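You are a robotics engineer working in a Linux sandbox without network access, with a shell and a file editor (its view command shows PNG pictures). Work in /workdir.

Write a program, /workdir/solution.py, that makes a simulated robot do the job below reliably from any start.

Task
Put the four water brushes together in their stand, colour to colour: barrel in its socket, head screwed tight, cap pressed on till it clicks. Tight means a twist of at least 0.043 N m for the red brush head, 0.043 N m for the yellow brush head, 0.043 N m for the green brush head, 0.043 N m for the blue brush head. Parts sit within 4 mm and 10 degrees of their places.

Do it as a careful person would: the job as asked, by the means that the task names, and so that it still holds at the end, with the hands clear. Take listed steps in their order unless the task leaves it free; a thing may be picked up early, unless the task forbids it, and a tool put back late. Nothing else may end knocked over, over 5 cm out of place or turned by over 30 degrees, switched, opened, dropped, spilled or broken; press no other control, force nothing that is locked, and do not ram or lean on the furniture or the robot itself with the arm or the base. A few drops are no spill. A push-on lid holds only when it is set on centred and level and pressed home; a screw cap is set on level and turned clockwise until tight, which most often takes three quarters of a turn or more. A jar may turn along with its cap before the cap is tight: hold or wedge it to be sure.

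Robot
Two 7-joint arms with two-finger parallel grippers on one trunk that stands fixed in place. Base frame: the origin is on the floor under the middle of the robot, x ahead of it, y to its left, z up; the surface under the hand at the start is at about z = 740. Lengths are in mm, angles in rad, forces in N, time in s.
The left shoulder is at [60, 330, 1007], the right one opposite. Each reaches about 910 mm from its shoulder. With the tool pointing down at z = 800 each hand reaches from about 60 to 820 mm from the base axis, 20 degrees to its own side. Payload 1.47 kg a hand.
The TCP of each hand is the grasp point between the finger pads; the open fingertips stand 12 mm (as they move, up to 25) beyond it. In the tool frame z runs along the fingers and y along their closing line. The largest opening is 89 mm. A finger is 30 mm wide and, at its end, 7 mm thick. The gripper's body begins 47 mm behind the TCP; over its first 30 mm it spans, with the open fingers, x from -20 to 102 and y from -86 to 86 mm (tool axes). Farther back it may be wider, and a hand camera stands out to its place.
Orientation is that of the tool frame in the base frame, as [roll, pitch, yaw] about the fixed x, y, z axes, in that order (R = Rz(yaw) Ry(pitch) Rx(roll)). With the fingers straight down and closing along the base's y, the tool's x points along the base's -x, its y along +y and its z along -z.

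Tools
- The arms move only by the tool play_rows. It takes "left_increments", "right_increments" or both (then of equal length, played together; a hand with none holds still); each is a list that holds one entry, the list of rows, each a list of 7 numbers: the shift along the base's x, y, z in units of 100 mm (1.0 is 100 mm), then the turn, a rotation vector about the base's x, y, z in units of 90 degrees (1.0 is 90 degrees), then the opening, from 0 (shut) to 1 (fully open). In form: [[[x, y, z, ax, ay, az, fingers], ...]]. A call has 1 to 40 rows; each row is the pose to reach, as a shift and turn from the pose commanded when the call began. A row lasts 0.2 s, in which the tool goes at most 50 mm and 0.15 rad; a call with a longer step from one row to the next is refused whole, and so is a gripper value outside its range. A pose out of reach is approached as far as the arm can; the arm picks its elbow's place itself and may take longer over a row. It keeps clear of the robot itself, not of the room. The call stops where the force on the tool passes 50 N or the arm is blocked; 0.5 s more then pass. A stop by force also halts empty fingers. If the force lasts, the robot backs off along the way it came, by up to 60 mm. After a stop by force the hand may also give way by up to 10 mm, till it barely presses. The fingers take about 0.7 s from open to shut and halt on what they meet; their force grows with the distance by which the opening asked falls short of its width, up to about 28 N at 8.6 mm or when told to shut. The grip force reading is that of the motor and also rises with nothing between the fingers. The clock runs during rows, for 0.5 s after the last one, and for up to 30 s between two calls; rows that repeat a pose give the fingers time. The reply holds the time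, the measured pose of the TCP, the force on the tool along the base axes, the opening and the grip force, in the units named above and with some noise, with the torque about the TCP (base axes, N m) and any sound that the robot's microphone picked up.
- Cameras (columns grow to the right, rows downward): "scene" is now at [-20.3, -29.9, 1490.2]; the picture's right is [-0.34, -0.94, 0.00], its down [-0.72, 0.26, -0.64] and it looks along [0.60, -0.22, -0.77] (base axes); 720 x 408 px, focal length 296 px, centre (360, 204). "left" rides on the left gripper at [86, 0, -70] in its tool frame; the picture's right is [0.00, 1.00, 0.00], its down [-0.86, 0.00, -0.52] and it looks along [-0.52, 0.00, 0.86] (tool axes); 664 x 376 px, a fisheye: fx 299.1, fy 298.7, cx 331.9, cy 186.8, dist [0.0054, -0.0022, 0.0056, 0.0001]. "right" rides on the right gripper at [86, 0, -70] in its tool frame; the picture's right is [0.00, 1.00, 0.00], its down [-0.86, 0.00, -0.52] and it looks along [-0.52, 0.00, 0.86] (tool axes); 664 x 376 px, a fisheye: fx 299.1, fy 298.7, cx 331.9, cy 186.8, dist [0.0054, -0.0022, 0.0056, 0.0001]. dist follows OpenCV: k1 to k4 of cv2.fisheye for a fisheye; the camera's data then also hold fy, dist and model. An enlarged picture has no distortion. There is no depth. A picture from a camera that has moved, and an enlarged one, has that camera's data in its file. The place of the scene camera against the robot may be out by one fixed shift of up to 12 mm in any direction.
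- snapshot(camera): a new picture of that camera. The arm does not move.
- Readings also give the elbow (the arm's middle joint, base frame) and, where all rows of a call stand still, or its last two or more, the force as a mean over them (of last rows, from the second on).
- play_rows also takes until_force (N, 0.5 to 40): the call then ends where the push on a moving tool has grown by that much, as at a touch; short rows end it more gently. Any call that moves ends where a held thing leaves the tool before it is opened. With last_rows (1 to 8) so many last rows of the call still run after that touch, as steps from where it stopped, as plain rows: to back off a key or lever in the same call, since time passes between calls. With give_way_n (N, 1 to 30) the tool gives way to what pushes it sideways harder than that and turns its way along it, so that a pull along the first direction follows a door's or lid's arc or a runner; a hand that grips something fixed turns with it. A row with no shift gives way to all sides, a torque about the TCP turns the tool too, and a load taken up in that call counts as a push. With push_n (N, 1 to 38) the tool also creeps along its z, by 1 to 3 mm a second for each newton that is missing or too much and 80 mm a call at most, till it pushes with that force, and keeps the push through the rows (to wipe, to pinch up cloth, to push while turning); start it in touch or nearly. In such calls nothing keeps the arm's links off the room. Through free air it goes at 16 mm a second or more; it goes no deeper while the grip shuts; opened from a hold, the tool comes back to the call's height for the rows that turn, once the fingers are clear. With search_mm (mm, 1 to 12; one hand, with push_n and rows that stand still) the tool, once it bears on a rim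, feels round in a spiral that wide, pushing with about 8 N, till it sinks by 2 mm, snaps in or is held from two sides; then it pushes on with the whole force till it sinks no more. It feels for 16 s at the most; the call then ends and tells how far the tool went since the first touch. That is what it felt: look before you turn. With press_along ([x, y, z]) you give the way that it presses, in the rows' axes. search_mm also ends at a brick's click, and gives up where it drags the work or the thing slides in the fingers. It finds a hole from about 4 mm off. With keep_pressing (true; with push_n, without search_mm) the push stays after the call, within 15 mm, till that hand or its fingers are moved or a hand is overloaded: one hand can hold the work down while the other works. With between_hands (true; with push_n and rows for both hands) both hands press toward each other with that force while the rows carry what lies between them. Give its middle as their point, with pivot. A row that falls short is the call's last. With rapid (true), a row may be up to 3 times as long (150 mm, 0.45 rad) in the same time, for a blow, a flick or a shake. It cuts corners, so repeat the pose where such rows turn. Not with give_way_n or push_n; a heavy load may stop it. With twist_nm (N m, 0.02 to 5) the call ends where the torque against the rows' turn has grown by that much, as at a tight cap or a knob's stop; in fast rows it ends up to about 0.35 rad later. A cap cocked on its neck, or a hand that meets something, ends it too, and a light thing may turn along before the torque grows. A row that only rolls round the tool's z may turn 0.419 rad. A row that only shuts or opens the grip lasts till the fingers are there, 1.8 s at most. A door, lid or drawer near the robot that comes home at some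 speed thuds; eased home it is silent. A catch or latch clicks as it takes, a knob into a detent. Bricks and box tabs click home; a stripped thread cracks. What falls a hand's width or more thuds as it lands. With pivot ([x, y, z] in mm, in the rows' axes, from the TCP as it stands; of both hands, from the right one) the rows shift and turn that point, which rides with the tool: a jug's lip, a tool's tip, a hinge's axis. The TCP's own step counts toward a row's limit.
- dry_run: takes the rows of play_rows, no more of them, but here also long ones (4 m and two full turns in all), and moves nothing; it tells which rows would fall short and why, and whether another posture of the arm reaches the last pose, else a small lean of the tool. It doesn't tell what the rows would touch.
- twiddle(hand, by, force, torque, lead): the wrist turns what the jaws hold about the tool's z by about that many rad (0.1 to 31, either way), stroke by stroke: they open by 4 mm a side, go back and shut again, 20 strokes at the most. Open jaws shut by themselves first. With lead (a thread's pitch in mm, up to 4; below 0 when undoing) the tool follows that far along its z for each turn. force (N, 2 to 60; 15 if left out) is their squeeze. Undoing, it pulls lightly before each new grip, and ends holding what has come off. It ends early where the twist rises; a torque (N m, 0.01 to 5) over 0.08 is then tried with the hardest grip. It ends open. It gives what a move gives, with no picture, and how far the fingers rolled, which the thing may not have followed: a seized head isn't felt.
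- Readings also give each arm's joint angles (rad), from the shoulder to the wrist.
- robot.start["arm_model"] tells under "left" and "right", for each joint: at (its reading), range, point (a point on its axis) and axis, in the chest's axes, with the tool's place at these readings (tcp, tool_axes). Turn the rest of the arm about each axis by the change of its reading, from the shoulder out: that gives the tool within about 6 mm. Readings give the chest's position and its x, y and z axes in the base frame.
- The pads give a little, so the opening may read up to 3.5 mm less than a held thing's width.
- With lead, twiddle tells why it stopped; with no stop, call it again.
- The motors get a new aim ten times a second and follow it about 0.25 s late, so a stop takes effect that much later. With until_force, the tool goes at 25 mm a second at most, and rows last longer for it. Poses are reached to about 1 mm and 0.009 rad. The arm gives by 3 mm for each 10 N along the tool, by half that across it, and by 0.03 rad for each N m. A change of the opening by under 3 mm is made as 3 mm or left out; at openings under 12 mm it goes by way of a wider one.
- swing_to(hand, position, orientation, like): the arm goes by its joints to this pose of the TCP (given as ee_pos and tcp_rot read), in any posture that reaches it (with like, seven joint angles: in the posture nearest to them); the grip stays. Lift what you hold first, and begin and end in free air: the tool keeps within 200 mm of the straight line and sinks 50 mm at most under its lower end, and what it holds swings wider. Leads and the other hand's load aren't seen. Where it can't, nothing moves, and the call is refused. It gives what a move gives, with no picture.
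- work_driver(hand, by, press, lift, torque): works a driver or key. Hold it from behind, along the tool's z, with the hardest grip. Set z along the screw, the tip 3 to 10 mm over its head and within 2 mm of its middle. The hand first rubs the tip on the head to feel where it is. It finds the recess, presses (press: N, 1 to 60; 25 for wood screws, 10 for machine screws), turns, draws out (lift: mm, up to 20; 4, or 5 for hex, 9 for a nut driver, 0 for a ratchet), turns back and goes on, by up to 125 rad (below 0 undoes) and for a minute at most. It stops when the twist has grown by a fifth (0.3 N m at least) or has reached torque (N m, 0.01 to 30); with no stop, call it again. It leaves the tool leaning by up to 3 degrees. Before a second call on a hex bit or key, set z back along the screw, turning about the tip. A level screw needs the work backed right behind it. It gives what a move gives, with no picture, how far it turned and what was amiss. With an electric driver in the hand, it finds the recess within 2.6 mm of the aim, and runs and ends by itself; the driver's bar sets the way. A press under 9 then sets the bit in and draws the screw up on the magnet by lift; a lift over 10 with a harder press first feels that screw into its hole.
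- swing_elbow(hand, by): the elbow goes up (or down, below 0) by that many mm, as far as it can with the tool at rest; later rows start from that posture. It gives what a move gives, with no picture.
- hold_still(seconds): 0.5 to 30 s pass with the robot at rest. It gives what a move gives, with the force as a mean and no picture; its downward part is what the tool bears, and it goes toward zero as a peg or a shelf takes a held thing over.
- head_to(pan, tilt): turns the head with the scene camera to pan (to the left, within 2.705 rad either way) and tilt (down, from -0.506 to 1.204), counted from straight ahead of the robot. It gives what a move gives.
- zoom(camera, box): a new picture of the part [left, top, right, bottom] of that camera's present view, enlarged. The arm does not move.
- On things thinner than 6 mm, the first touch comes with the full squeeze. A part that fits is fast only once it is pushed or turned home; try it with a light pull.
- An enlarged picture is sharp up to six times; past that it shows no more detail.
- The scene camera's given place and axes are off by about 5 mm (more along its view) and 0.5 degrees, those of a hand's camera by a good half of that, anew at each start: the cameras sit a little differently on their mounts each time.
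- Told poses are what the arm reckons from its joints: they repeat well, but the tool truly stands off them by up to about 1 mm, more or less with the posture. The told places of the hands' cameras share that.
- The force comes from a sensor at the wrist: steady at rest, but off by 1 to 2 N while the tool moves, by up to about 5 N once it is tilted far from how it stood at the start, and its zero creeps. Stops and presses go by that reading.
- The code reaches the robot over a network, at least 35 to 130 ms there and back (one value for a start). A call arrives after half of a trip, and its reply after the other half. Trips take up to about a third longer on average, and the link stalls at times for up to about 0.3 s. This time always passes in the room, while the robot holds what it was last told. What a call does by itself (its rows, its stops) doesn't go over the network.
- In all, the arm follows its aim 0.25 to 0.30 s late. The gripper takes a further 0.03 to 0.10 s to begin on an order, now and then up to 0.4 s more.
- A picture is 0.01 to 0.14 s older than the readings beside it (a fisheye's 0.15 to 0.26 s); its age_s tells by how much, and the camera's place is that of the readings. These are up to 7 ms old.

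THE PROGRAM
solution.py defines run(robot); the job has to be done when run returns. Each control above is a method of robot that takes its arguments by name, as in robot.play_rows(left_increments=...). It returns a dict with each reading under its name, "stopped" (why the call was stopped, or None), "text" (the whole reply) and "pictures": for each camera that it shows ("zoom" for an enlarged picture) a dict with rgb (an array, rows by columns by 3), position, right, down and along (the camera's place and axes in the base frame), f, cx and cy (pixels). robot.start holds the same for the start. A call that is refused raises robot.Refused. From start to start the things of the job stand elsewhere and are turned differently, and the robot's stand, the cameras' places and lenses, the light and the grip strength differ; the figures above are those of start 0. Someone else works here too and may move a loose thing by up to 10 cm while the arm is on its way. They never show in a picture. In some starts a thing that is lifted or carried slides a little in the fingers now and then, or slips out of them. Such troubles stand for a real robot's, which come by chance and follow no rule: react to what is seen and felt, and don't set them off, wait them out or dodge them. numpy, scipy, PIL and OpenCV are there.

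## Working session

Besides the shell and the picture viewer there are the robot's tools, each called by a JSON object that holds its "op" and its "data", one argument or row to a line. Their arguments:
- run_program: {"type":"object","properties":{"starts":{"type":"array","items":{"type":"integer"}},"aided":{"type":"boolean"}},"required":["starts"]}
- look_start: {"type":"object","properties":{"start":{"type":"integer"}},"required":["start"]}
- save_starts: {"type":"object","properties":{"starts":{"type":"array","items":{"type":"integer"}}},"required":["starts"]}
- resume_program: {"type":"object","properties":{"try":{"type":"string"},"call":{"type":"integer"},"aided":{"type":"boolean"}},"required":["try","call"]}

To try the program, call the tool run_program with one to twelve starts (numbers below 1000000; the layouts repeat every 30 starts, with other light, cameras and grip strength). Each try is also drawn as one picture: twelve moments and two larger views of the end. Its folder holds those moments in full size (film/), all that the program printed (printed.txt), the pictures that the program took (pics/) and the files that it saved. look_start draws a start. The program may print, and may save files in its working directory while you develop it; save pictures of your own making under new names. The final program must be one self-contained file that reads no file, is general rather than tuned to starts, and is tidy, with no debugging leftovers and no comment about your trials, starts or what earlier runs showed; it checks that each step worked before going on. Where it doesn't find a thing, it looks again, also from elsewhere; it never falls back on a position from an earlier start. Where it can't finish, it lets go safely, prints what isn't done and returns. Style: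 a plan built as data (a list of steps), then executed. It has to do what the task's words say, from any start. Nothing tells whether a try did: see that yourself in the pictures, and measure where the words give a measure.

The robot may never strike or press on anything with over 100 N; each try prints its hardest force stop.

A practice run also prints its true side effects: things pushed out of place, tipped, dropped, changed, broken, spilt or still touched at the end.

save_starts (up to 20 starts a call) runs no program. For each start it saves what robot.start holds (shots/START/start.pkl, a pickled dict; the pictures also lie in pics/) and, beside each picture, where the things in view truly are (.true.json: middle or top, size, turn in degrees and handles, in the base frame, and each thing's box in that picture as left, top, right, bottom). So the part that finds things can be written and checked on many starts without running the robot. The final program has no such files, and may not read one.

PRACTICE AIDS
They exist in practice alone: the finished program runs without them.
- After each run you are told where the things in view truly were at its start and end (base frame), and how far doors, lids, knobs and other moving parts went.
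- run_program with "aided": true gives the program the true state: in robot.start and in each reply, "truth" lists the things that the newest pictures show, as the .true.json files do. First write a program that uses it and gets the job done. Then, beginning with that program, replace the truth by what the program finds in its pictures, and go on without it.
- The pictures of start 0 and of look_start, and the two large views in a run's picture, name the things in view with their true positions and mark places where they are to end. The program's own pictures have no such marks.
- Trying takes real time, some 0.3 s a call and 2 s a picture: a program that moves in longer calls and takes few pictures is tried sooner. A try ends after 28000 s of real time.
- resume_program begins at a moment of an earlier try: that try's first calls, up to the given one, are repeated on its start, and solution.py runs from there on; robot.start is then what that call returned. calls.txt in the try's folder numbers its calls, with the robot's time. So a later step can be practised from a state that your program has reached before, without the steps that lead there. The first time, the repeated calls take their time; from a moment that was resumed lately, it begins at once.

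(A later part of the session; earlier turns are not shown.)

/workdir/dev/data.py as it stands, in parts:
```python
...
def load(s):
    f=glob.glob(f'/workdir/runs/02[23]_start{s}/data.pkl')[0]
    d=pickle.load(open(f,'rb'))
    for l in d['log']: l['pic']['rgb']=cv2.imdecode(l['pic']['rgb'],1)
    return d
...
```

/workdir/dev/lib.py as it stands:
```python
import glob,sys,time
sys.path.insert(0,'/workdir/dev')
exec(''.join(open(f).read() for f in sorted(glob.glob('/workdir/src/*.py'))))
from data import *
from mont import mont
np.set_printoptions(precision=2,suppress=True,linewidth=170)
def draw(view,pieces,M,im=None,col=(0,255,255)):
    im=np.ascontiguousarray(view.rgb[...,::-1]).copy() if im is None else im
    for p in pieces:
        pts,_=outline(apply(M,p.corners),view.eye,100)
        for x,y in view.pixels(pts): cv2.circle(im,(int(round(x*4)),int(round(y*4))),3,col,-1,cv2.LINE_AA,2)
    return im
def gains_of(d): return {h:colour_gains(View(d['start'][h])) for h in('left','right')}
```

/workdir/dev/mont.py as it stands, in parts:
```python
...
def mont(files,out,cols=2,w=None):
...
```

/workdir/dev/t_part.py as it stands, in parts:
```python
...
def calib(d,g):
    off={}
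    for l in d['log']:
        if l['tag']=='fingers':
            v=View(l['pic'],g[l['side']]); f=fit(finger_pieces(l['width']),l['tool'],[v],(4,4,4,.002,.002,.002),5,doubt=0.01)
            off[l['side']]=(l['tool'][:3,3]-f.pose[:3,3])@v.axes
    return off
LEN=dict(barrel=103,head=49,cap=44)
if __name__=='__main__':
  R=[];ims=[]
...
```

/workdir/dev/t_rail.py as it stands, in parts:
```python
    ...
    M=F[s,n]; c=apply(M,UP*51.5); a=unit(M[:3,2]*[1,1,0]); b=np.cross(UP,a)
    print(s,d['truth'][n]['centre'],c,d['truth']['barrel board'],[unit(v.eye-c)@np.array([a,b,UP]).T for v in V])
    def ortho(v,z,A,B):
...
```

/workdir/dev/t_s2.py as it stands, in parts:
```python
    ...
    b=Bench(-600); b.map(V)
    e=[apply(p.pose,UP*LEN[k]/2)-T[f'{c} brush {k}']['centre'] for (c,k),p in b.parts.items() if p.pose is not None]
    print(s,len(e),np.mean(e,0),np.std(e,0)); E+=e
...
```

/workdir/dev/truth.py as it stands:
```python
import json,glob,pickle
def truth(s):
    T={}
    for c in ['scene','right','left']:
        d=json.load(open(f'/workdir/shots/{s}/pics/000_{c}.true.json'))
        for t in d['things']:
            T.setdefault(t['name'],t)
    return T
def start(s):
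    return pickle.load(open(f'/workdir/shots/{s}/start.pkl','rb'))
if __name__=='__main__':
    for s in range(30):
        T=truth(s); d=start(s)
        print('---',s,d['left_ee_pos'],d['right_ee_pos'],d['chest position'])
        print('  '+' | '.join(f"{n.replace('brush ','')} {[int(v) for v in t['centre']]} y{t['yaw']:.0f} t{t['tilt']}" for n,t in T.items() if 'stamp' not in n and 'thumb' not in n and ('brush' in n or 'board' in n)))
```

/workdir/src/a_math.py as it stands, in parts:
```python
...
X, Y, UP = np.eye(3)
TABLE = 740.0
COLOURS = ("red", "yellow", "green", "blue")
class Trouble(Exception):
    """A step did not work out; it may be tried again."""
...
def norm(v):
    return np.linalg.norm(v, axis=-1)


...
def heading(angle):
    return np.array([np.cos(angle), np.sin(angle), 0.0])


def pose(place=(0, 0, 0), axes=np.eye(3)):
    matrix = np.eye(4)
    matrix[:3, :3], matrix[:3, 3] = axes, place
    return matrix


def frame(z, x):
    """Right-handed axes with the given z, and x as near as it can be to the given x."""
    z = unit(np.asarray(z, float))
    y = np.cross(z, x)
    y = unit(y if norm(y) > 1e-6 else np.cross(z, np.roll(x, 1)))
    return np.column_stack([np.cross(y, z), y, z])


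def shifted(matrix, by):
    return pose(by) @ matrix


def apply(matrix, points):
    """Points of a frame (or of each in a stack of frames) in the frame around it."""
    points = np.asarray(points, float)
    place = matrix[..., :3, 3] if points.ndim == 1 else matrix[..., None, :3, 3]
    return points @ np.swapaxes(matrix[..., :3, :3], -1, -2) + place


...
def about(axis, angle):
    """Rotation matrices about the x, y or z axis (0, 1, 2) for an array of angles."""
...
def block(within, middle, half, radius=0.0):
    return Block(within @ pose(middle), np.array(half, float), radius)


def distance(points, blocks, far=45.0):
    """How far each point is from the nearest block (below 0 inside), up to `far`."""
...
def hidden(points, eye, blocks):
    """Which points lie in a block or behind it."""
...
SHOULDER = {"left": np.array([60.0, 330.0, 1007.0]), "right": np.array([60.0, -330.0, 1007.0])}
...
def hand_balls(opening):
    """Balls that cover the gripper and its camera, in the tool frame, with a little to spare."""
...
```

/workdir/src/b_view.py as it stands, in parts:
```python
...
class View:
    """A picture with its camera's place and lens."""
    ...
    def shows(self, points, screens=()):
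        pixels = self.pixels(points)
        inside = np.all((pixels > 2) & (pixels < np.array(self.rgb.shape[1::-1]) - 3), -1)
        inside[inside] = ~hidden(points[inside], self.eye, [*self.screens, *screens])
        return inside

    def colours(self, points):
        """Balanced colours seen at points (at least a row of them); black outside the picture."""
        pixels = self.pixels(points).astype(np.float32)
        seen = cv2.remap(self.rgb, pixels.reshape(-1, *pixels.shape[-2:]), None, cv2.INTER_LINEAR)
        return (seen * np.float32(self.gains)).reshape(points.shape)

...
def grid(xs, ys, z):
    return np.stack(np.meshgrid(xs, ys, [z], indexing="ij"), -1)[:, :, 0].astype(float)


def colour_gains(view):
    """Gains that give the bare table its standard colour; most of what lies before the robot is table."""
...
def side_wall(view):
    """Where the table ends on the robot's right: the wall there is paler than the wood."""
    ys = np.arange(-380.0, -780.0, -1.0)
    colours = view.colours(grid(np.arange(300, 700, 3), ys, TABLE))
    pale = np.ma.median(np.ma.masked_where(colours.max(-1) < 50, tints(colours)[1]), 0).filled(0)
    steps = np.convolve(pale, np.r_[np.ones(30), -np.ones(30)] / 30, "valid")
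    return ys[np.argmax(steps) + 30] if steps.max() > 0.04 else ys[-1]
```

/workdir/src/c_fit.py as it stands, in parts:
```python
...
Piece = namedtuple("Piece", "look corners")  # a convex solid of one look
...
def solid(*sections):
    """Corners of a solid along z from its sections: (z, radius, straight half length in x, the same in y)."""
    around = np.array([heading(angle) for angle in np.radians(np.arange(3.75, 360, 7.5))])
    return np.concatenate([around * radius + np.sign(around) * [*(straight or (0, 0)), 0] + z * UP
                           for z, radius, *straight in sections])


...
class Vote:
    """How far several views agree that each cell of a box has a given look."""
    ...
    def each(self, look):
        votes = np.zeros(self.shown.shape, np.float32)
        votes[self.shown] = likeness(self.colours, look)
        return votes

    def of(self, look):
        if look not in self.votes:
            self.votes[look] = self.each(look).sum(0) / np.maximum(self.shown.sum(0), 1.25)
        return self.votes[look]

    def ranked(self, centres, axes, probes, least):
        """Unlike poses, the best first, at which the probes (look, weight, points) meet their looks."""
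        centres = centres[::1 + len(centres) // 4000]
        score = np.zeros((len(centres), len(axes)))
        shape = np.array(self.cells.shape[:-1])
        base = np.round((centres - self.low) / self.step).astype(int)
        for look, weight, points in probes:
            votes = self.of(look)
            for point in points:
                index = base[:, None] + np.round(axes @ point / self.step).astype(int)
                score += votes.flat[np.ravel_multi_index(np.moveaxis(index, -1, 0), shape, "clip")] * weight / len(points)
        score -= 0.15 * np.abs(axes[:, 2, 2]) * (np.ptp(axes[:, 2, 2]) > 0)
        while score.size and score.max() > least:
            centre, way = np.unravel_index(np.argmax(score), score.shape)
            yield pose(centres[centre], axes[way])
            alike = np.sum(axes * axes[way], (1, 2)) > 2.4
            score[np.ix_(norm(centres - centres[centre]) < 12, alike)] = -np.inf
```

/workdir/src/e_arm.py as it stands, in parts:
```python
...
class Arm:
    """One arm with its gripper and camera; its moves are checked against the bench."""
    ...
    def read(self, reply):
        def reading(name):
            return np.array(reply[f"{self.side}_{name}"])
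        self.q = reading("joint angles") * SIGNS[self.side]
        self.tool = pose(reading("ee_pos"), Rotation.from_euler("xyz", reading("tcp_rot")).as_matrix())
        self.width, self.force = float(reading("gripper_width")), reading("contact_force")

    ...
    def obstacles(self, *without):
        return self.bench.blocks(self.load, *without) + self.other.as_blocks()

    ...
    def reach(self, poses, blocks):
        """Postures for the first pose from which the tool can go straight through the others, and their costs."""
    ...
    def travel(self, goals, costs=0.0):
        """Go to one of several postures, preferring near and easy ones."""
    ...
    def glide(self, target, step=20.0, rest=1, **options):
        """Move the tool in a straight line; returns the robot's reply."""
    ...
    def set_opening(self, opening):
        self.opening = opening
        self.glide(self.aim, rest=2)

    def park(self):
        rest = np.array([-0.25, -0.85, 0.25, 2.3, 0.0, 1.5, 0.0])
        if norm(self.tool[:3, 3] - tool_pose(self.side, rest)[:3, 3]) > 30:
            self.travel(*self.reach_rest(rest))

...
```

View /workdir/pics/m1.png

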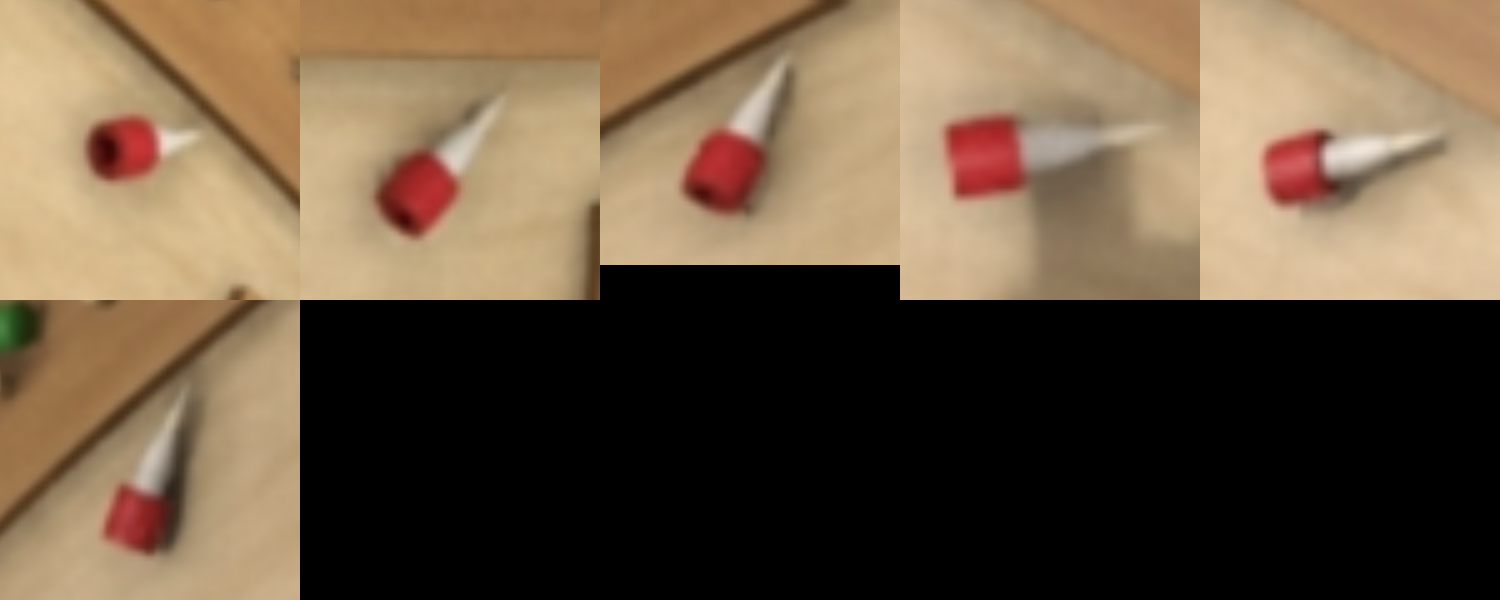

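```bash
cd /workdir; cat > src/d_bench.py <<'EOF'


# --------------------------------------------------------------------- parts

# Sections of the coloured and of the white solid; rods (from, to, radius, spread in x) that cover the part;
# the stretch to hold it by for mounting; the height of its base in the finished brush.
Kind = namedtuple("Kind", "body white rods handle seat")
KINDS = {
    "barrel": Kind([(0, 3.5, 3.9, 0.8), (4, 6, 3.9, 0.8), (92, 6, 3.9, 0.8), (96, 4.4, 3.9, 0.8)],
                   [(96, 3.9), (102.7, 3.9)], [(2, 94, 7, 3), (94, 103, 4.3, 0)], (70, 88), TABLE + 8),
    "head": Kind([(0, 8.3), (2, 8.75), (14.2, 8.75), (15.8, 8.2)], [(15.8, 4.95), (24, 4.95), (33.8, 2.7)],
                 [(0, 16, 8.6, 0), (16, 30, 5, 0), (30, 49, 2.7, 0)], (10, 14), TABLE + 104),
    "cap": Kind([(0, 7.3), (41.9, 7.3), (43.8, 4.8)], [], [(0, 44, 7.5, 0)], (20, 38), TABLE + 119)}
LYING = np.array([frame(way, np.cross(way, UP)) for rise in np.radians([0, 20, -20, 45, -45, 85, -85])
                  for angle in np.linspace(0, 2 * np.pi, int(35 * np.cos(rise) ** 3) + 1, endpoint=False)
                  for way in [heading(angle) * np.cos(rise) + UP * np.sin(rise)]])


class Part:
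    """A barrel, head or cap.  Its z runs from the end that goes down in the finished brush."""

    def __init__(self, colour, kind):
        self.colour, self.kind = colour, kind
        body, white, self.rods, self.handle, self.seat = KINDS[kind]
        self.pieces = [Piece(look, solid(*sections)) for look, sections in ((colour, body), ("white", white)) if sections]
        self.length, self.width = body[-1][0], 2 * sum(self.rods[0][2:])  # of the coloured body
        self.height = self.rods[-1][1]
        self.pose = None  # None while it is held, or its place isn't known
        self.mounted = False

    def __str__(self):
        return f"{self.colour} {self.kind}"

    def middle(self):
        return apply(self.pose, UP * self.length / 2)

    def blocks(self, matrix):
        return [block(matrix, UP * (low + high) / 2, [spread, 0, (high - low - radius) / 2], radius)
                for low, high, radius, spread in self.rods]

    def balls(self, matrix):
        return np.array([(*apply(matrix, UP * z), radius + spread) for low, high, radius, spread in self.rods
                         for z in np.linspace(low + radius, high - radius / 2, 1 + int((high - low) / radius))])

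    def reversed(self, matrix):
        return matrix @ pose(UP * self.length, about(0, np.pi))

    def fit(self, start, views, screens, doubt=0.7):
        """The better fit of the part lying at a pose this way round or the other."""
        fits = [fit(self.pieces, way, views, (6, 6, 6, 0.3, 0.3, 0.01), 5.0, screens, doubt)
                for way in (start, self.reversed(start))]
        return fits[int(fits[1].agreement > fits[0].agreement + 0.02)]

    def search(self, views, vote, screens):
        """The best fit of the part wherever it could fill the cells of its colour; None if there are none."""
        half = self.length / 2
        inside = [4.5 * side + UP * z for side in (X, Y, -X, -Y) for z in np.linspace(3 - half, half - 3, 4)]
        probes = [(self.colour, 1, inside), (self.colour, -0.5, np.outer([-half - 9, -half - 5, half + 5, half + 9], UP))]
        probes += [("white", 0.3, np.outer(np.linspace(half + 3, corners[-1, 2] - half - 3, 3), UP))
                   for _, corners in self.pieces[1:]]
        centres = vote.cells[vote.of(self.colour) > 0.6]
        centres = centres[distance(centres, screens) > 4.5] if len(centres) else centres
        fits = [self.fit(guess @ pose(-UP * half), views, screens)
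                for guess in itertools.islice(vote.ranked(centres, LYING, probes, 0.45), 5)]
        return max(fits, key=lambda found: found.agreement * found.seen ** 0.5, default=None)


# --------------------------------------------------------------------- bench

STAND_TOP, BOARD_TOP = TABLE + 40, TABLE + 8
SOCKETS = {colour: np.array([along, 6.2, 0]) for colour, along in zip(COLOURS, (-84, -28, 28, 84))}
DOTS = [Piece(colour, solid((0, 8.4)) + socket - 26 * Y) for colour, socket in SOCKETS.items()]
LEVEL = (8, 8, 2, 0.003, 0.003, 0.1)  # slack for things that stand flat
MAP_LOW, MAP_HIGH = (180, -700), (1000, 400)


def rim(half, inset):
    """Points round a rectangle, a little inside it."""
    a, b = np.array(half) - inset
    return np.array([(x, y, 0) for x in np.linspace(-a, a, 8) for y in (-b, b)]
                    + [(x, y, 0) for x in (-a, a) for y in np.linspace(-b, b, 5)[1:-1]])


def yaws(low, high, step):
    return about(2, np.radians(np.arange(low, high, step)))


def levelled(matrix, height):
    return pose([*matrix[:2, 3], height], frame(UP, matrix[:3, 0]))


def layer(views, height, step, screens=()):
    return Vote(views, [*MAP_LOW, height], [*MAP_HIGH, height], step, screens)


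class Bench:
    """What stands on the table and round it."""

    def __init__(self, wall):
        self.wall, here = wall, np.eye(4)
        self.table = block(here, [700, wall + 700, TABLE - 300], [620, 700, 300])
        self.room = [block(here, [400, wall - 500, 1000], [1500, 500, 1000]), block(here, [-80, 0, 900], [0, 0, 650], 70),
                     *(block(here, [x, y, 700], [0, 0, 170], 62) for x, y, _ in SHOULDER.values())]
        self.unseen = [block(here, [600, 0, TABLE], [400, 900, 170]), block(here, [1050, 0, TABLE], [180, 900, 280])]
        self.boards, self.cards, self.clutter = [], [], []
        self.stand = None  # the pose of the middle of its top
        self.bare = np.zeros((0, 3))  # places with free table all round
        self.parts = {(colour, kind): Part(colour, kind) for kind in KINDS for colour in COLOURS}

    def stand_blocks(self):
        return [] if self.stand is None else [block(self.stand, -20 * UP, [115, 36, 20])]

    def supports(self):
        return [self.table, *self.boards, *self.stand_blocks()]

    def loose(self):
        return [part for part in self.parts.values() if not part.mounted and part.pose is not None]

    def part_blocks(self, *without):
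        return [one for part in self.parts.values() if part.pose is not None and part not in without
                for one in part.blocks(part.pose)]

    def blocks(self, *without):
        return self.room + self.unseen + self.cards + self.clutter + self.supports() + self.part_blocks(*without)

    def screens(self, *without):
        return self.cards + self.stand_blocks() + self.part_blocks(*without)

    def seat(self, part):
        """The part's pose in the finished brush."""
        return self.stand @ pose(SOCKETS[part.colour] + UP * (part.seat - STAND_TOP))

    def under(self, part):
        """The part that this one goes onto; None for a barrel."""
        return self.parts.get((part.colour, {"head": "barrel", "cap": "head"}.get(part.kind)))

    def move_stand(self, stand):
        stand = levelled(stand, STAND_TOP)
        for part in self.parts.values():
            if part.mounted:
                part.pose = stand @ np.linalg.inv(self.stand) @ part.pose
        self.stand = stand

    def settled(self, part, matrix):
        """A measured pose, raised or lowered a little so that the part rests on what is under it."""
        rings = part.pieces[0].corners.reshape(-1, 48, 3)
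        skin = np.concatenate([np.linspace(rings[:-1], rings[1:], 20).reshape(-1, 3), [UP * part.height]])
        gap = distance(apply(matrix, skin), self.supports()).min() - 0.15
        return shifted(matrix, -UP * gap) if abs(gap) < 5 else matrix

    # Mapping from pictures taken high above the table

    def map(self, views, held=None):
        self.find_stand(views)
        self.find_boards(views)
        floor = layer(views, TABLE, 2.0, self.stand_blocks())
        self.find_cards(floor)
        self.find_parts(views, held)
        self.find_clutter(floor)
        self.unseen = []

    def find_stand(self, views):
        vote, first = layer(views, STAND_TOP, 3.0), DOTS[0].corners.mean(0)
        probes = [(look, 0.25, corners[::12] * 0.4 + corners.mean(0) * 0.6 - first) for look, corners in DOTS]
        probes += [("white", 0.5, rim((115, 36), 6) - first)]
        guesses = vote.ranked(vote.cells[vote.of(DOTS[0].look) > 0.2], yaws(0, 360, 1.5), probes, 0.6)
        for guess in itertools.islice(guesses, 3):
            found = fit(DOTS, guess @ pose(-first), views, LEVEL)
            if found.agreement > 0.35:
                return self.move_stand(found.pose)
        raise Trouble("the stand is not to be seen")

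    def find_boards(self, views):
        """The barrels' board has two rails, the long board a row of pegs."""
        vote = layer(views, BOARD_TOP, 4.0, self.stand_blocks())
        rails = [([0, y, 0], [96, 4, 9], 0) for y in (-26, 26)]
        pegs = [([x, 0, 0], [0.7, 0.7, 7.5], 3) for x in np.linspace(-164.5, 164.5, 8)]
        self.boards = []
        for half, fittings in ((110, 65), rails), ((195, 35), pegs):
            probes = [("board", 1, rim(half, 7)), ("board", -1, rim(half, -7)), ("board", 0.3, rim(half, 20))]
            for guess in itertools.islice(vote.ranked(vote.cells[vote.of("board") > 0.5], yaws(0, 180, 2), probes, 0.5), 1):
                shape = [Piece("board", solid((-6, 0.1, *half), (0, 0.1, *half)))]
                top = levelled(fit(shape, guess, views, LEVEL, 8.0, self.stand_blocks()).pose, BOARD_TOP)
                self.boards += [block(top, -10 * UP, [*half, 10])] + [block(top, *fitting) for fitting in fittings]

    def find_cards(self, floor):
        """The instruction cards lean back from a foot edge that faces the robot."""
        across = np.linspace(-200, 200, 21)
        probes = [("white", 1, [(x, y, 0) for x in (2, 6, 14) for y in across]),
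                  ("table", 1, [(x, y, 0) for x in (-4, -10) for y in across]),
                  ("table", 0.2, [(12, y, 0) for y in (-228, -216, 216, 228)])]
        edge = floor.cells[(floor.of("white") > 0.4) & (np.roll(floor.of("table"), 3, 0) > 0.4)]
        self.cards = []
        for _ in range(2):
            for foot in itertools.islice(floor.ranked(edge, yaws(-10, 10, 0.5), probes, 0.9), 1):
                self.cards.append(block(foot @ pose(axes=about(1, np.radians(35))), [59, 0, 165], [60, 218, 170]))
                edge = edge[np.abs(edge[:, 1] - foot[1, 3]) > 400]

    def find_parts(self, views, held):
        wanted = [part for part in self.parts.values() if not part.mounted and part is not held]
        for part in wanted:
            part.pose = None
        vote = Vote(views, [*MAP_LOW, TABLE + 4], [*MAP_HIGH, TABLE + 56], 4.0, self.stand_blocks() + self.part_blocks())
        for part in sorted(wanted, key=lambda part: -part.length):
            found = part.search(views, vote, self.screens())
            if found and found.agreement > 0.4:
                part.pose = self.settled(part, found.pose)

    def find_clutter(self, floor):
        """Box in whatever else hides the table, and note where the table is bare."""
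        cells, table = floor.cells[:, :, 0], floor.each("table").max(0)[:, :, 0] > 0.4
        known = distance(cells + 4 * UP, self.room + self.cards + self.boards + self.screens()) < 12
        other = ~table & ~known & (floor.shown.sum(0)[:, :, 0] > 1) & (cells[..., 0] > 300)
        count, labels = cv2.connectedComponents(cv2.morphologyEx(other.astype(np.uint8), cv2.MORPH_OPEN, np.ones((6, 6))))
        self.clutter = []
        for label in range(1, count):
            middle, size, angle = cv2.minAreaRect(cells[labels == label][:, :2].astype(np.float32))
            height = 24 if floor.of("board")[:, :, 0][labels == label].mean() > 0.5 else 55
            self.clutter.append(block(pose([*middle, TABLE], about(2, np.radians(angle))), [0, 0, 0],
                                      [size[0] / 2 + 2, size[1] / 2 + 2, height]))
        table = cv2.morphologyEx((table | known).astype(np.uint8), cv2.MORPH_CLOSE, np.ones((5, 5)))
        inland = cv2.erode(table, np.ones((71, 71)), borderValue=0) > 0
        self.bare = cells[::10, ::10][inland[::10, ::10]]
EOF
python3 - <<'EOF'
p='/workdir/src/c_fit.py'; s=open(p).read()
s=s.replace('''        score -= 0.15 * np.abs(axes[:, 2, 2]) * (np.ptp(axes[:, 2, 2]) > 0)
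''','''        score -= 0.15 * (np.abs(axes[:, 2, 2]) - np.abs(axes[:, 2, 2]).min())  # things rather lie than stand
''')
open(p,'w').write(s)
EOF
cd dev; cat > t_surv.py <<'EOF'
from t_part import *
def plan_view(b,V):
    P=grid(np.arange(180,1000,1.5),np.arange(-700,400,1.5),748)
    C=np.array([np.where(v.shows(P)[...,None],v.colours(P),np.nan) for v in V])
    import warnings; warnings.simplefilter('ignore')
    im=np.nan_to_num(np.nanmedian(C,0))[::-1,::-1,::-1].clip(0,255).astype(np.uint8).copy()
    px=lambda p:np.c_[(400-p[:,1])/1.5-1,(1000-p[:,0])/1.5-1]
    for bl,col in [(x,(255,255,0)) for x in b.boards+b.stand_blocks()+b.part_blocks()]+[(x,(0,0,255)) for x in b.clutter]:
        pts=apply(bl.pose,np.array(list(itertools.product(*[(-h-bl.radius,h+bl.radius) for h in bl.half]))))
        cv2.polylines(im,[cv2.convexHull(np.round(px(pts)).astype(np.int32))],True,col,1)
    for f in b.cards: cv2.polylines(im,[np.round(px(apply(f.pose,np.array([[-60,-218,-165],[-60,218,-165.]])))).astype(np.int32)],False,(255,0,255),1)
    cv2.polylines(im,[np.round(px(np.array([[200,b.wall],[1000,b.wall]]))).astype(np.int32)],False,(255,0,255),1)
    for x,y in px(b.bare).astype(int): im[y-1:y+1,x-1:x+1]=(0,128,0)
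    return im
def report(s,b,T):
    print(s,'stand',b.stand[:2,3]-T['brush stand']['centre'][:2],round(np.degrees(np.arctan2(b.stand[1,0],b.stand[0,0]))-T['brush stand']['yaw'],1),
      'boards',len(b.boards),[(x.pose[:2,3]-T[n]['centre'][:2]) for x,n in zip((b.boards[0],b.boards[3]),('barrel board','peg board'))],'cards',len(b.cards),'clutter',len(b.clutter))
    for (c,k),p in b.parts.items():
        tt=T[f'{c} brush {k}']
        if p.pose is None: print('   ',p,'NOT FOUND'); continue
        e=apply(p.pose,UP*LEN[k]/2)-tt['centre']; dt=np.degrees(np.arccos(p.pose[2,2]))-tt['tilt']
        if norm(e)>4 or (abs(dt)>12 and k!='cap'): print('   ',p,e,round(dt))
if __name__=='__main__':
  ims=[]
  for s in [int(a) for a in sys.argv[1:]] or STARTS:
    d=load(s); g=gains_of(d); off=calib(d,g); T=d['truth']
    V=[]
    for l in d['log']:
        if l['tag']=='survey':
            scr=[block(l['tool'],[0,y*(44.4+5),-8],[16,5,22],1.5) for y in(1,-1)]+[block(l['tool'],[0,y*70,-45],[18,28,25],2) for y in(1,-1)]
            V.append(View(l['pic'],g[l['side']],off[l['side']],scr))
    b=Bench(side_wall(View(d['start']['right'],g['right']))); t=time.time(); b.map(V); print('t %.1f'%(time.time()-t),end=' ')
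    report(s,b,T); ims.append(plan_view(b,V))
  mont(ims,'/workdir/pics/m1.png',3,600)
EOF
python3 t_surv.py
```

```text
t 10.9 0 stand [ 0.43 -0.29] 0.2 boards 12 [array([1.11, 0.65]), array([-0. ,  1.5])] cards 2 clutter 13
t 10.3 4 stand [1.18 0.71] 0.0 boards 12 [array([1.41, 1.91]), array([1.53, 1.19])] cards 2 clutter 13
t 10.3 8 stand [-1.34 -0.64] 0.1 boards 12 [array([-2.1 , -0.07]), array([-0.08,  0.48])] cards 2 clutter 10
t 10.5 9 stand [-0.98  0.66] 0.6 boards 12 [array([0.97, 0.02]), array([-1.42,  1.44])] cards 2 clutter 13
t 11.0 12 stand [ 1.   -0.62] 0.1 boards 12 [array([1.26, 0.13]), array([0.11, 0.43])] cards 2 clutter 18
    blue head [-0.48 -0.02  3.22] -14
t 10.8 16 stand [-1.03 -1.04] 0.4 boards 12 [array([-1.57,  1.36]), array([-0.64,  0.23])] cards 2 clutter 11
t 10.1 18 stand [0.78 0.35] -0.1 boards 12 [array([0.05, 0.55]), array([0.14, 0.32])] cards 2 clutter 15
t 10.3 20 stand [0.22 0.44] 0.2 boards 12 [array([0.76, 0.52]), array([0.46, 0.99])] cards 2 clutter 11
t 10.4 26 stand [0.71 0.33] 0.3 boards 12 [array([ 0.66, -0.75]), array([-0.22,  0.42])] cards 2 clutter 8
```

View /workdir/pics/m1.png

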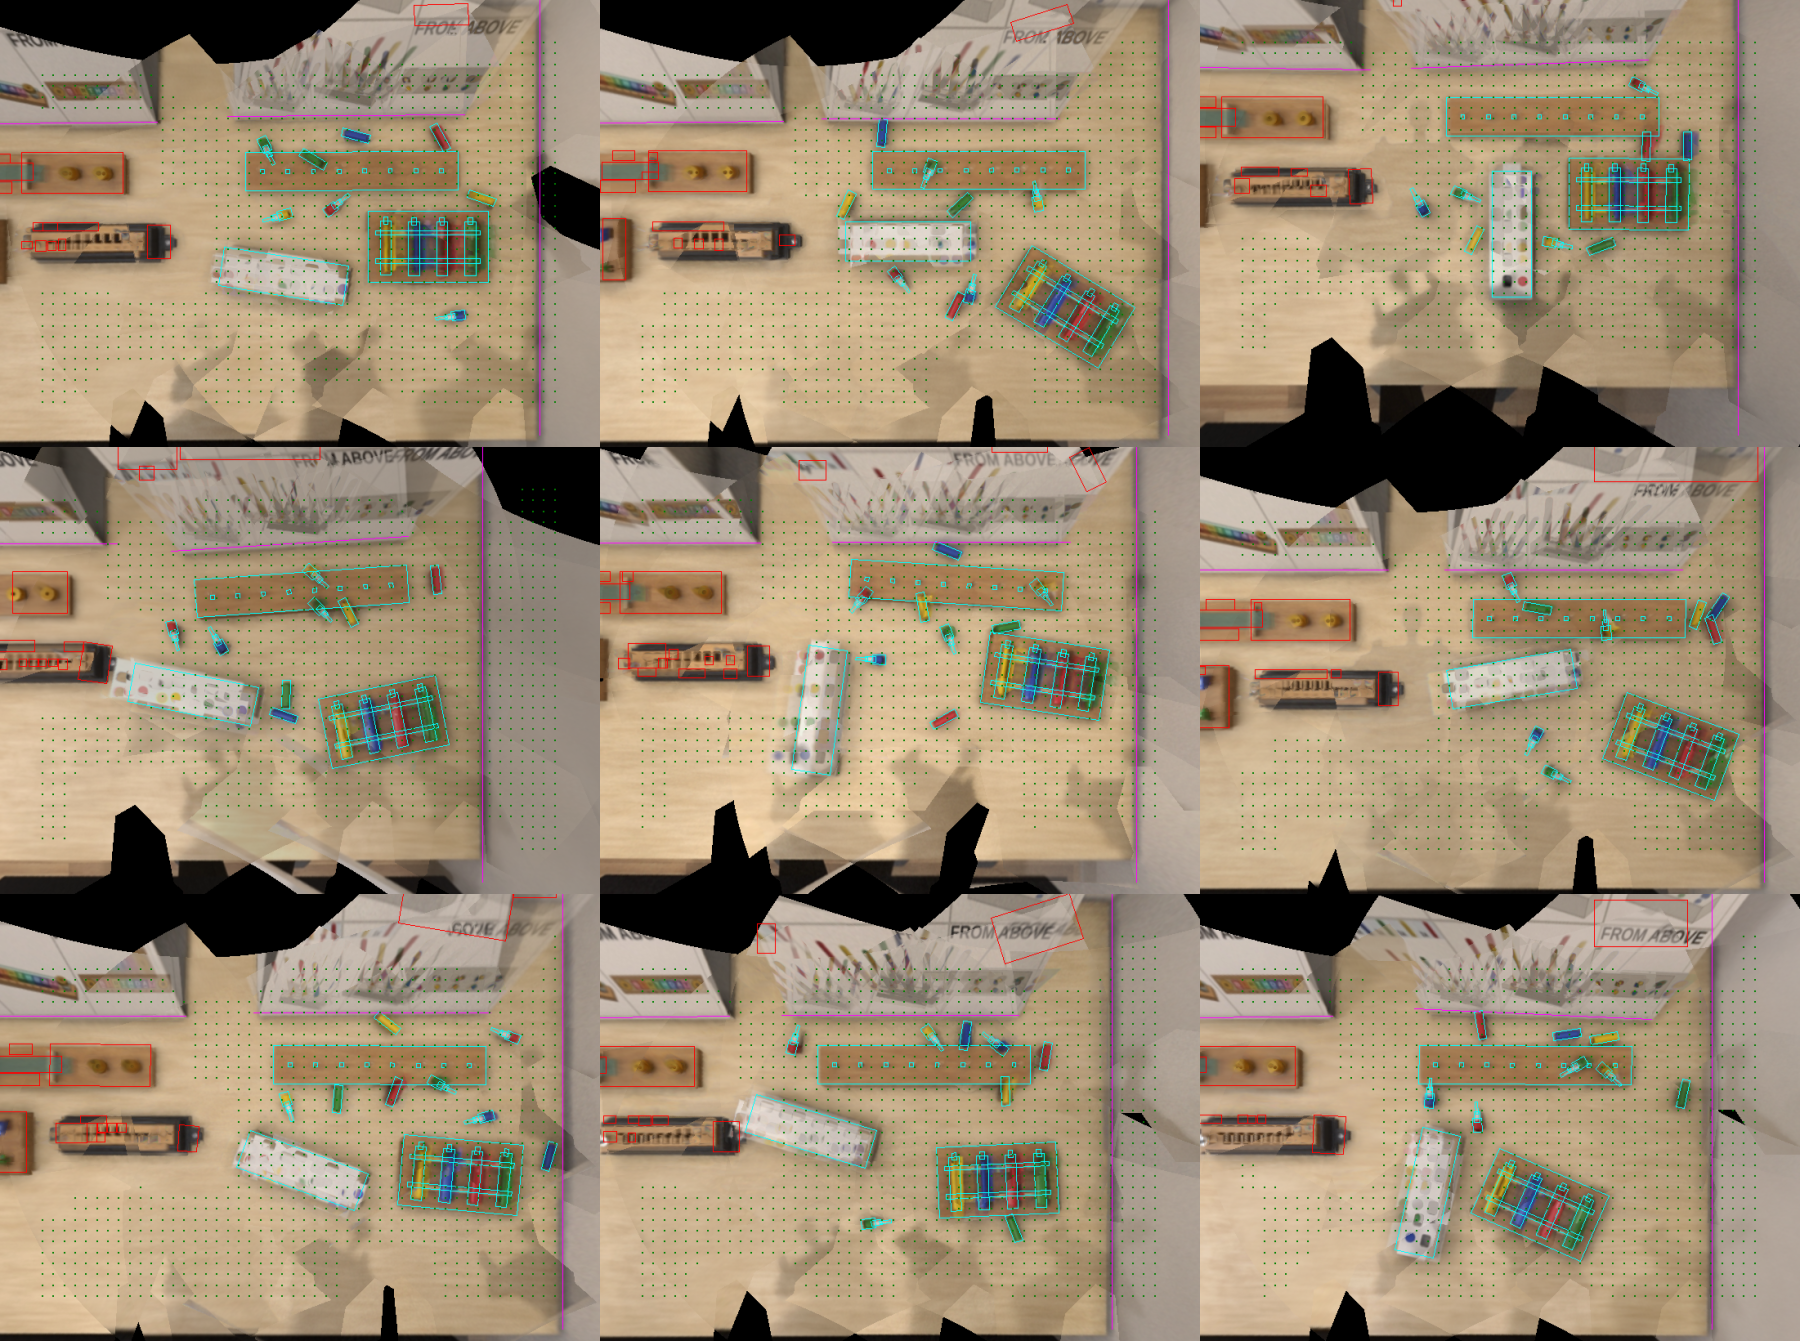

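```bash
cd /workdir/dev; cat > t_wall.py <<'EOF'
from lib import *
import truth
for s in range(30):
    T=truth.truth(s); P=truth.start(s)['pictures']; g=colour_gains(View(P['right'])); w=side_wall(View(P['right'],g))
    w0=-591+50*round((w+591)/50)
    out=[(n.replace('brush ',''),int(t['centre'][1]-w0),int(t['centre'][0]),int(t['yaw'])) for n,t in T.items() if 'brush' in n and 'leaf' not in n and t['centre'][1]-w0<(75 if 'stand' not in n else 230)]
    print(s,w,out)
EOF
python3 t_wall.py
cd /workdir; cat src/a_math.py src/b_view.py src/c_fit.py src/d_bench.py src/e_arm.py > solution.py; cat >> solution.py <<'EOF'

def run(robot):
    P=robot.start['pictures']; g=colour_gains(View(P['right'])); wall=side_wall(View(P['right'],g))
    b=Bench(wall); A={h:Arm(robot,h,b) for h in('left','right')}; A['left'].other=A['right']; A['right'].other=A['left']
    a=A['right']; A['left'].park(); a.set_opening(0)
    for z in (1000,):
        T=pose([480,wall+70,z],frame([0,-1,-0.5],UP)); q,c=a.reach([T,shifted(T,[0,-60,0])],a.obstacles()); a.travel(q,c)
        r=a.glide(shifted(a.aim,[0,-90,0]),step=4,until_force=3)
        hb=hand_balls(0); p=apply(a.tool,hb[:,:3])
        print('estimate',wall,'touch',(p[:,1]-hb[:,3]).min()+0.7,r['stopped'],a.force)
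        a.glide(shifted(a.aim,[0,60,0]))
EOF
```

```text
0 -591.0 []
1 -589.0 [('red cap', 70, 562, -173)]
2 -590.0 [('yellow cap', 44, 496, -104)]
3 -593.0 [('red cap', 44, 561, 31)]
4 -644.0 []
5 -542.0 [('green cap', 38, 579, 24)]
6 -592.0 []
7 -542.0 []
8 -588.0 []
9 -487.0 []
10 -537.0 []
11 -486.0 []
12 -586.0 []
13 -548.0 []
14 -542.0 []
15 -540.0 []
16 -636.0 []
17 -538.0 []
18 -634.0 [('blue cap', 33, 518, -103)]
19 -495.0 []
20 -540.0 []
21 -491.0 []
22 -593.0 []
23 -636.0 [('green cap', 74, 739, 122)]
24 -536.0 []
25 -491.0 []
26 -540.0 [('green cap', 54, 632, -102)]
27 -542.0 []
28 -538.0 []
29 -486.0 [('yellow cap', 46, 568, -50)]
```

{"op": "run_program", "data": {
  "starts": [18,9,16],
  "aided": true
}}

```text
start 18: the program ran to its end; ended at 11 s after 5 calls; force stops 0; side effects: none; picture: runs/024_start18/film.png
truly, at the start (base frame, mm): brush stand middle [491.0, -156.0, 760.0], turned -110.0 degrees; red brush barrel middle [482.0, -473.0, 764.0], turned -95.0 degrees; yellow brush barrel middle [491.0, -369.0, 764.0], turned -95.0 degrees; green brush barrel middle [477.0, -525.0, 764.0], turned -95.0 degrees; blue brush barrel middle [486.0, -421.0, 764.0], turned -95.0 degrees; red brush head middle [743.0, -525.0, 748.0], turned -2.0 degrees; red brush cap middle [635.0, -323.0, 753.0], turned -109.0 degrees; yellow brush head middle [606.0, -130.0, 748.0], turned 126.0 degrees; yellow brush cap middle [762.0, -311.0, 747.0], turned 142.0 degrees; green brush head middle [646.0, -414.0, 752.0], turned -115.0 degrees; green brush cap middle [622.0, -220.0, 747.0], turned -93.0 degrees; blue brush head middle [586.0, -478.0, 746.0], turned 142.0 degrees; blue brush cap middle [518.0, -608.0, 748.0], turned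 -103.0 degrees; barrel board middle [483.0, -447.0, 748.0], turned -95.0 degrees; stamp frame middle [555.0, 173.0, 774.0], turned -90.0 degrees
truly, at the end (base frame, mm): brush stand middle [491.0, -156.0, 760.0], turned -110.0 degrees; red brush barrel middle [482.0, -473.0, 764.0], turned -95.0 degrees; yellow brush barrel middle [491.0, -369.0, 764.0], turned -95.0 degrees; green brush barrel middle [477.0, -525.0, 764.0], turned -95.0 degrees; blue brush barrel middle [486.0, -421.0, 764.0], turned -95.0 degrees; red brush head middle [743.0, -525.0, 748.0], turned -2.0 degrees; red brush cap middle [635.0, -323.0, 753.0], turned -109.0 degrees; yellow brush head middle [606.0, -130.0, 748.0], turned 126.0 degrees; green brush head middle [646.0, -414.0, 752.0], turned -115.0 degrees; green brush cap middle [622.0, -220.0, 747.0], turned -93.0 degrees; blue brush head middle [586.0, -478.0, 746.0], turned 142.0 degrees; blue brush cap middle [518.0, -608.0, 748.0], turned -103.0 degrees; barrel board middle [483.0, -447.0, 748.0], turned -95.0 degrees; peg board middle [685.0, -298.0, 749.0], turned -90.0 degrees; red letter peg middle [507.0, 453.0, 762.0], turned -90.0 degrees; letter rack middle [540.0, 453.0, 749.0], turned -90.0 degrees
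estimate -634.0 touch -640.7921643963318 stopped in row 14 (right hand): the force on the tool changed by as much as was asked; the commanded pose now lies on the row's line, as far along as the tool got [ 0.2  1.1 -1.3]

start 9: the program ran to its end; ended at 10 s after 5 calls; force stops 0; side effects: none; picture: runs/024_start9/film.png
truly, at the start (base frame, mm): brush stand middle [546.0, 44.0, 760.0], turned -102.0 degrees; red brush barrel middle [500.0, -331.0, 764.0], turned -79.0 degrees; yellow brush barrel middle [480.0, -229.0, 764.0], turned -79.0 degrees; green brush barrel middle [510.0, -382.0, 764.0], turned -79.0 degrees; blue brush barrel middle [490.0, -280.0, 764.0], turned -79.0 degrees; red brush head middle [652.0, 79.0, 748.0], turned 122.0 degrees; red brush cap middle [755.0, -402.0, 748.0], turned -84.0 degrees; yellow brush head middle [759.0, -184.0, 755.0], turned -171.0 degrees; yellow brush cap middle [695.0, -241.0, 753.0], turned 124.0 degrees; green brush head middle [697.0, -193.0, 752.0], turned -155.0 degrees; green brush cap middle [545.0, -126.0, 747.0], turned -91.0 degrees; blue brush head middle [646.0, 1.0, 748.0], turned 30.0 degrees; blue brush cap middle [507.0, -121.0, 747.0], turned -21.0 degrees; stamp frame middle [605.0, 323.0, 774.0], turned -90.0 degrees; barrel board middle [494.0, -305.0, 748.0], turned -79.0 degrees; thumb nut middle [730.0, 303.0, 756.0], turned 90.0 degrees
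truly, at the end (base frame, mm): brush stand middle [546.0, 44.0, 760.0], turned -102.0 degrees; red brush barrel middle [500.0, -331.0, 764.0], turned -79.0 degrees; yellow brush barrel middle [480.0, -229.0, 764.0], turned -79.0 degrees; green brush barrel middle [510.0, -382.0, 764.0], turned -79.0 degrees; blue brush barrel middle [490.0, -280.0, 764.0], turned -79.0 degrees; red brush head middle [652.0, 79.0, 748.0], turned 122.0 degrees; red brush cap middle [755.0, -402.0, 748.0], turned -84.0 degrees; yellow brush head middle [759.0, -184.0, 755.0], turned -171.0 degrees; yellow brush cap middle [695.0, -241.0, 753.0], turned 124.0 degrees; green brush head middle [697.0, -193.0, 752.0], turned -155.0 degrees; green brush cap middle [545.0, -126.0, 747.0], turned -91.0 degrees; blue brush head middle [646.0, 1.0, 748.0], turned 30.0 degrees; blue brush cap middle [507.0, -121.0, 747.0], turned -21.0 degrees; barrel board middle [494.0, -305.0, 748.0], turned -79.0 degrees; peg board middle [736.0, -156.0, 749.0], turned -86.0 degrees
estimate -487.0 touch -490.4869404502368 stopped in row 14 (right hand): the force on the tool changed by as much as was asked; the commanded pose now lies on the row's line, as far along as the tool got [-0.2  0.1  0.2]

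start 16: the program ran to its end; ended at 11 s after 5 calls; force stops 0; side effects: none; picture: runs/024_start16/film.png
truly, at the start (base frame, mm): brush stand middle [574.0, -172.0, 760.0], turned -81.0 degrees; red brush barrel middle [443.0, -491.0, 764.0], turned -110.0 degrees; yellow brush barrel middle [479.0, -393.0, 764.0], turned -110.0 degrees; green brush barrel middle [425.0, -539.0, 764.0], turned -110.0 degrees; blue brush barrel middle [461.0, -442.0, 764.0], turned -110.0 degrees; red brush head middle [738.0, -175.0, 749.0], turned -57.0 degrees; red brush cap middle [666.0, -544.0, 747.0], turned 110.0 degrees; yellow brush head middle [674.0, -344.0, 755.0], turned 42.0 degrees; yellow brush cap middle [693.0, -515.0, 748.0], turned -109.0 degrees; green brush head middle [397.0, -257.0, 748.0], turned -114.0 degrees; green brush cap middle [703.0, -219.0, 756.0], turned -12.0 degrees; blue brush head middle [458.0, -211.0, 746.0], turned -139.0 degrees; blue brush cap middle [708.0, -552.0, 748.0], turned -123.0 degrees; barrel board middle [451.0, -466.0, 748.0], turned -110.0 degrees; stamp frame middle [555.0, 173.0, 774.0], turned -90.0 degrees; peg board middle [685.0, -297.0, 749.0], turned -90.0 degrees
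truly, at the end (base frame, mm): brush stand middle [574.0, -172.0, 760.0], turned -81.0 degrees; red brush barrel middle [443.0, -491.0, 764.0], turned -110.0 degrees; yellow brush barrel middle [479.0, -393.0, 764.0], turned -110.0 degrees; green brush barrel middle [425.0, -539.0, 764.0], turned -110.0 degrees; blue brush barrel middle [461.0, -442.0, 764.0], turned -110.0 degrees; red brush head middle [738.0, -175.0, 749.0], turned -57.0 degrees; red brush cap middle [666.0, -544.0, 747.0], turned 110.0 degrees; yellow brush head middle [674.0, -344.0, 755.0], turned 42.0 degrees; yellow brush cap middle [693.0, -515.0, 748.0], turned -109.0 degrees; green brush head middle [397.0, -257.0, 748.0], turned -114.0 degrees; green brush cap middle [703.0, -219.0, 756.0], turned -12.0 degrees; blue brush head middle [458.0, -211.0, 746.0], turned -139.0 degrees; blue brush cap middle [708.0, -552.0, 748.0], turned -123.0 degrees; barrel board middle [451.0, -466.0, 748.0], turned -110.0 degrees; peg board middle [685.0, -297.0, 749.0], turned -90.0 degrees; red letter peg middle [507.0, 453.0, 762.0], turned -90.0 degrees
estimate -636.0 touch -641.072722703293 stopped in row 14 (right hand): the force on the tool changed by as much as was asked; the commanded pose now lies on the row's line, as far along as the tool got [-0.1 -0.2 -0.1]
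```

```bash
cd /workdir; python3 - <<'EOF'
p='src/d_bench.py'; s=open(p).read()
s=s.replace('''        self.wall, here = wall, np.eye(4)
        self.table = block(here, [700, wall + 700, TABLE - 300], [620, 700, 300])
        self.room = [block(here, [400, wall - 500, 1000], [1500, 500, 1000]), block(here, [-80, 0, 900], [0, 0, 650], 70),
                     *(block(here, [x, y, 700], [0, 0, 170], 62) for x, y, _ in SHOULDER.values())]
''','''        self.wall, here = wall, np.eye(4)
        self.table = block(here, [700, 0, TABLE - 300], [620, 900, 300])
        self.trunk = [block(here, [-80, 0, 900], [0, 0, 650], 70)]
        self.trunk += [block(here, [x, y, 700], [0, 0, 170], 62) for x, y, _ in SHOULDER.values()]
''')
s=s.replace('''    def blocks(self, *without):
        return self.room + self.unseen + self.cards + self.clutter + self.supports() + self.part_blocks(*without)
''','''    def blocks(self, *without):
        wall = block(np.eye(4), [400, self.wall - 500, 1000], [1500, 500, 1000])
        return [wall, *self.trunk, *self.unseen, *self.cards, *self.clutter, *self.supports(), *self.part_blocks(*without)]
''')
s=s.replace('''        self.find_cards(floor)
''','''        self.find_wall(floor)
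        self.find_cards(floor)
''')
s=s.replace('''    def find_cards(self, floor):''','''    def find_wall(self, floor):
        """The wall rises just behind the table's edge."""
        ys, wood = floor.cells[0, :, 0, 1], np.median(floor.of("table")[70:270, :, 0], 0)
        steps = np.convolve(wood, np.r_[np.ones(8), -np.ones(8)] / 8, "same") * (np.abs(ys - self.wall) < 25)
        if steps.max() > 0.3:
            self.wall = ys[np.argmax(steps)] - 2

    def find_cards(self, floor):''')
a=s.index('    def find_clutter(')
s=s[:a]+'''    def find_clutter(self, floor):
        """Box in whatever else hides the table, and note where the table is bare."""
        cells, table = floor.cells[:, :, 0], floor.of("table")[:, :, 0]
        known = hidden(cells, np.array([400, 0, 5000]), self.cards + self.boards) | (cells[..., 1] < self.wall + 15)
        known |= distance(cells + 6 * UP, self.boards + self.screens()) < 14
        other = (table < 0.35) & ~known & (floor.shown.sum(0)[:, :, 0] > 1) & (cells[..., 0] > 300)
        other = cv2.morphologyEx(other.astype(np.uint8), cv2.MORPH_OPEN, np.ones((5, 5)))
        count, labels = cv2.connectedComponents(cv2.morphologyEx(other, cv2.MORPH_CLOSE, np.ones((9, 9))))
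        self.clutter = []
        for patch in (labels == label for label in range(1, count)):
            middle, size, angle = cv2.minAreaRect(cells[patch][:, :2].astype(np.float32))
            height = 24 if floor.of("board")[:, :, 0][patch].mean() > 0.5 else 55
            self.clutter.append(block(pose([*middle, TABLE], about(2, np.radians(angle))), 0 * UP,
                                      [size[0] / 2 + 2, size[1] / 2 + 2, height]))
        wood = cv2.morphologyEx((floor.each("table").max(0)[:, :, 0] > 0.4).astype(np.uint8), cv2.MORPH_CLOSE, np.ones((25, 25)))
        inland = cv2.erode(wood, np.ones((65, 65)), borderValue=0) > 0
        self.bare = cells[::10, ::10][inland[::10, ::10]]
'''
open(p,'w').write(s)
EOF
cd dev; sed -i "s/print(s,'stand'/print(s,'wall',b.wall,'stand'/" t_surv.py; python3 t_surv.py
```

```text
t 11.0 0 wall -590.0 stand [ 0.43 -0.29] 0.2 boards 12 [array([1.11, 0.65]), array([-0. ,  1.5])] cards 2 clutter 5
t 10.3 4 wall -638.0 stand [1.18 0.71] 0.0 boards 12 [array([1.41, 1.91]), array([1.53, 1.19])] cards 2 clutter 5
t 10.6 8 wall -590.0 stand [-1.34 -0.64] 0.1 boards 12 [array([-2.1 , -0.07]), array([-0.08,  0.48])] cards 2 clutter 6
t 10.5 9 wall -490.0 stand [-0.98  0.66] 0.6 boards 12 [array([0.97, 0.02]), array([-1.42,  1.44])] cards 2 clutter 4
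t 10.6 12 wall -590.0 stand [ 1.   -0.62] 0.1 boards 12 [array([1.26, 0.13]), array([0.11, 0.43])] cards 2 clutter 5
    blue head [-0.48 -0.02  3.22] -14
t 11.0 16 wall -638.0 stand [-1.03 -1.04] 0.4 boards 12 [array([-1.57,  1.36]), array([-0.64,  0.23])] cards 2 clutter 5
t 10.6 18 wall -638.0 stand [0.78 0.35] -0.1 boards 12 [array([0.05, 0.55]), array([0.14, 0.32])] cards 2 clutter 5
t 10.8 20 wall -540.0 stand [0.22 0.44] 0.2 boards 12 [array([0.76, 0.52]), array([0.46, 0.99])] cards 2 clutter 4
t 11.3 26 wall -540.0 stand [0.71 0.33] 0.3 boards 12 [array([ 0.66, -0.75]), array([-0.22,  0.42])] cards 2 clutter 3
```

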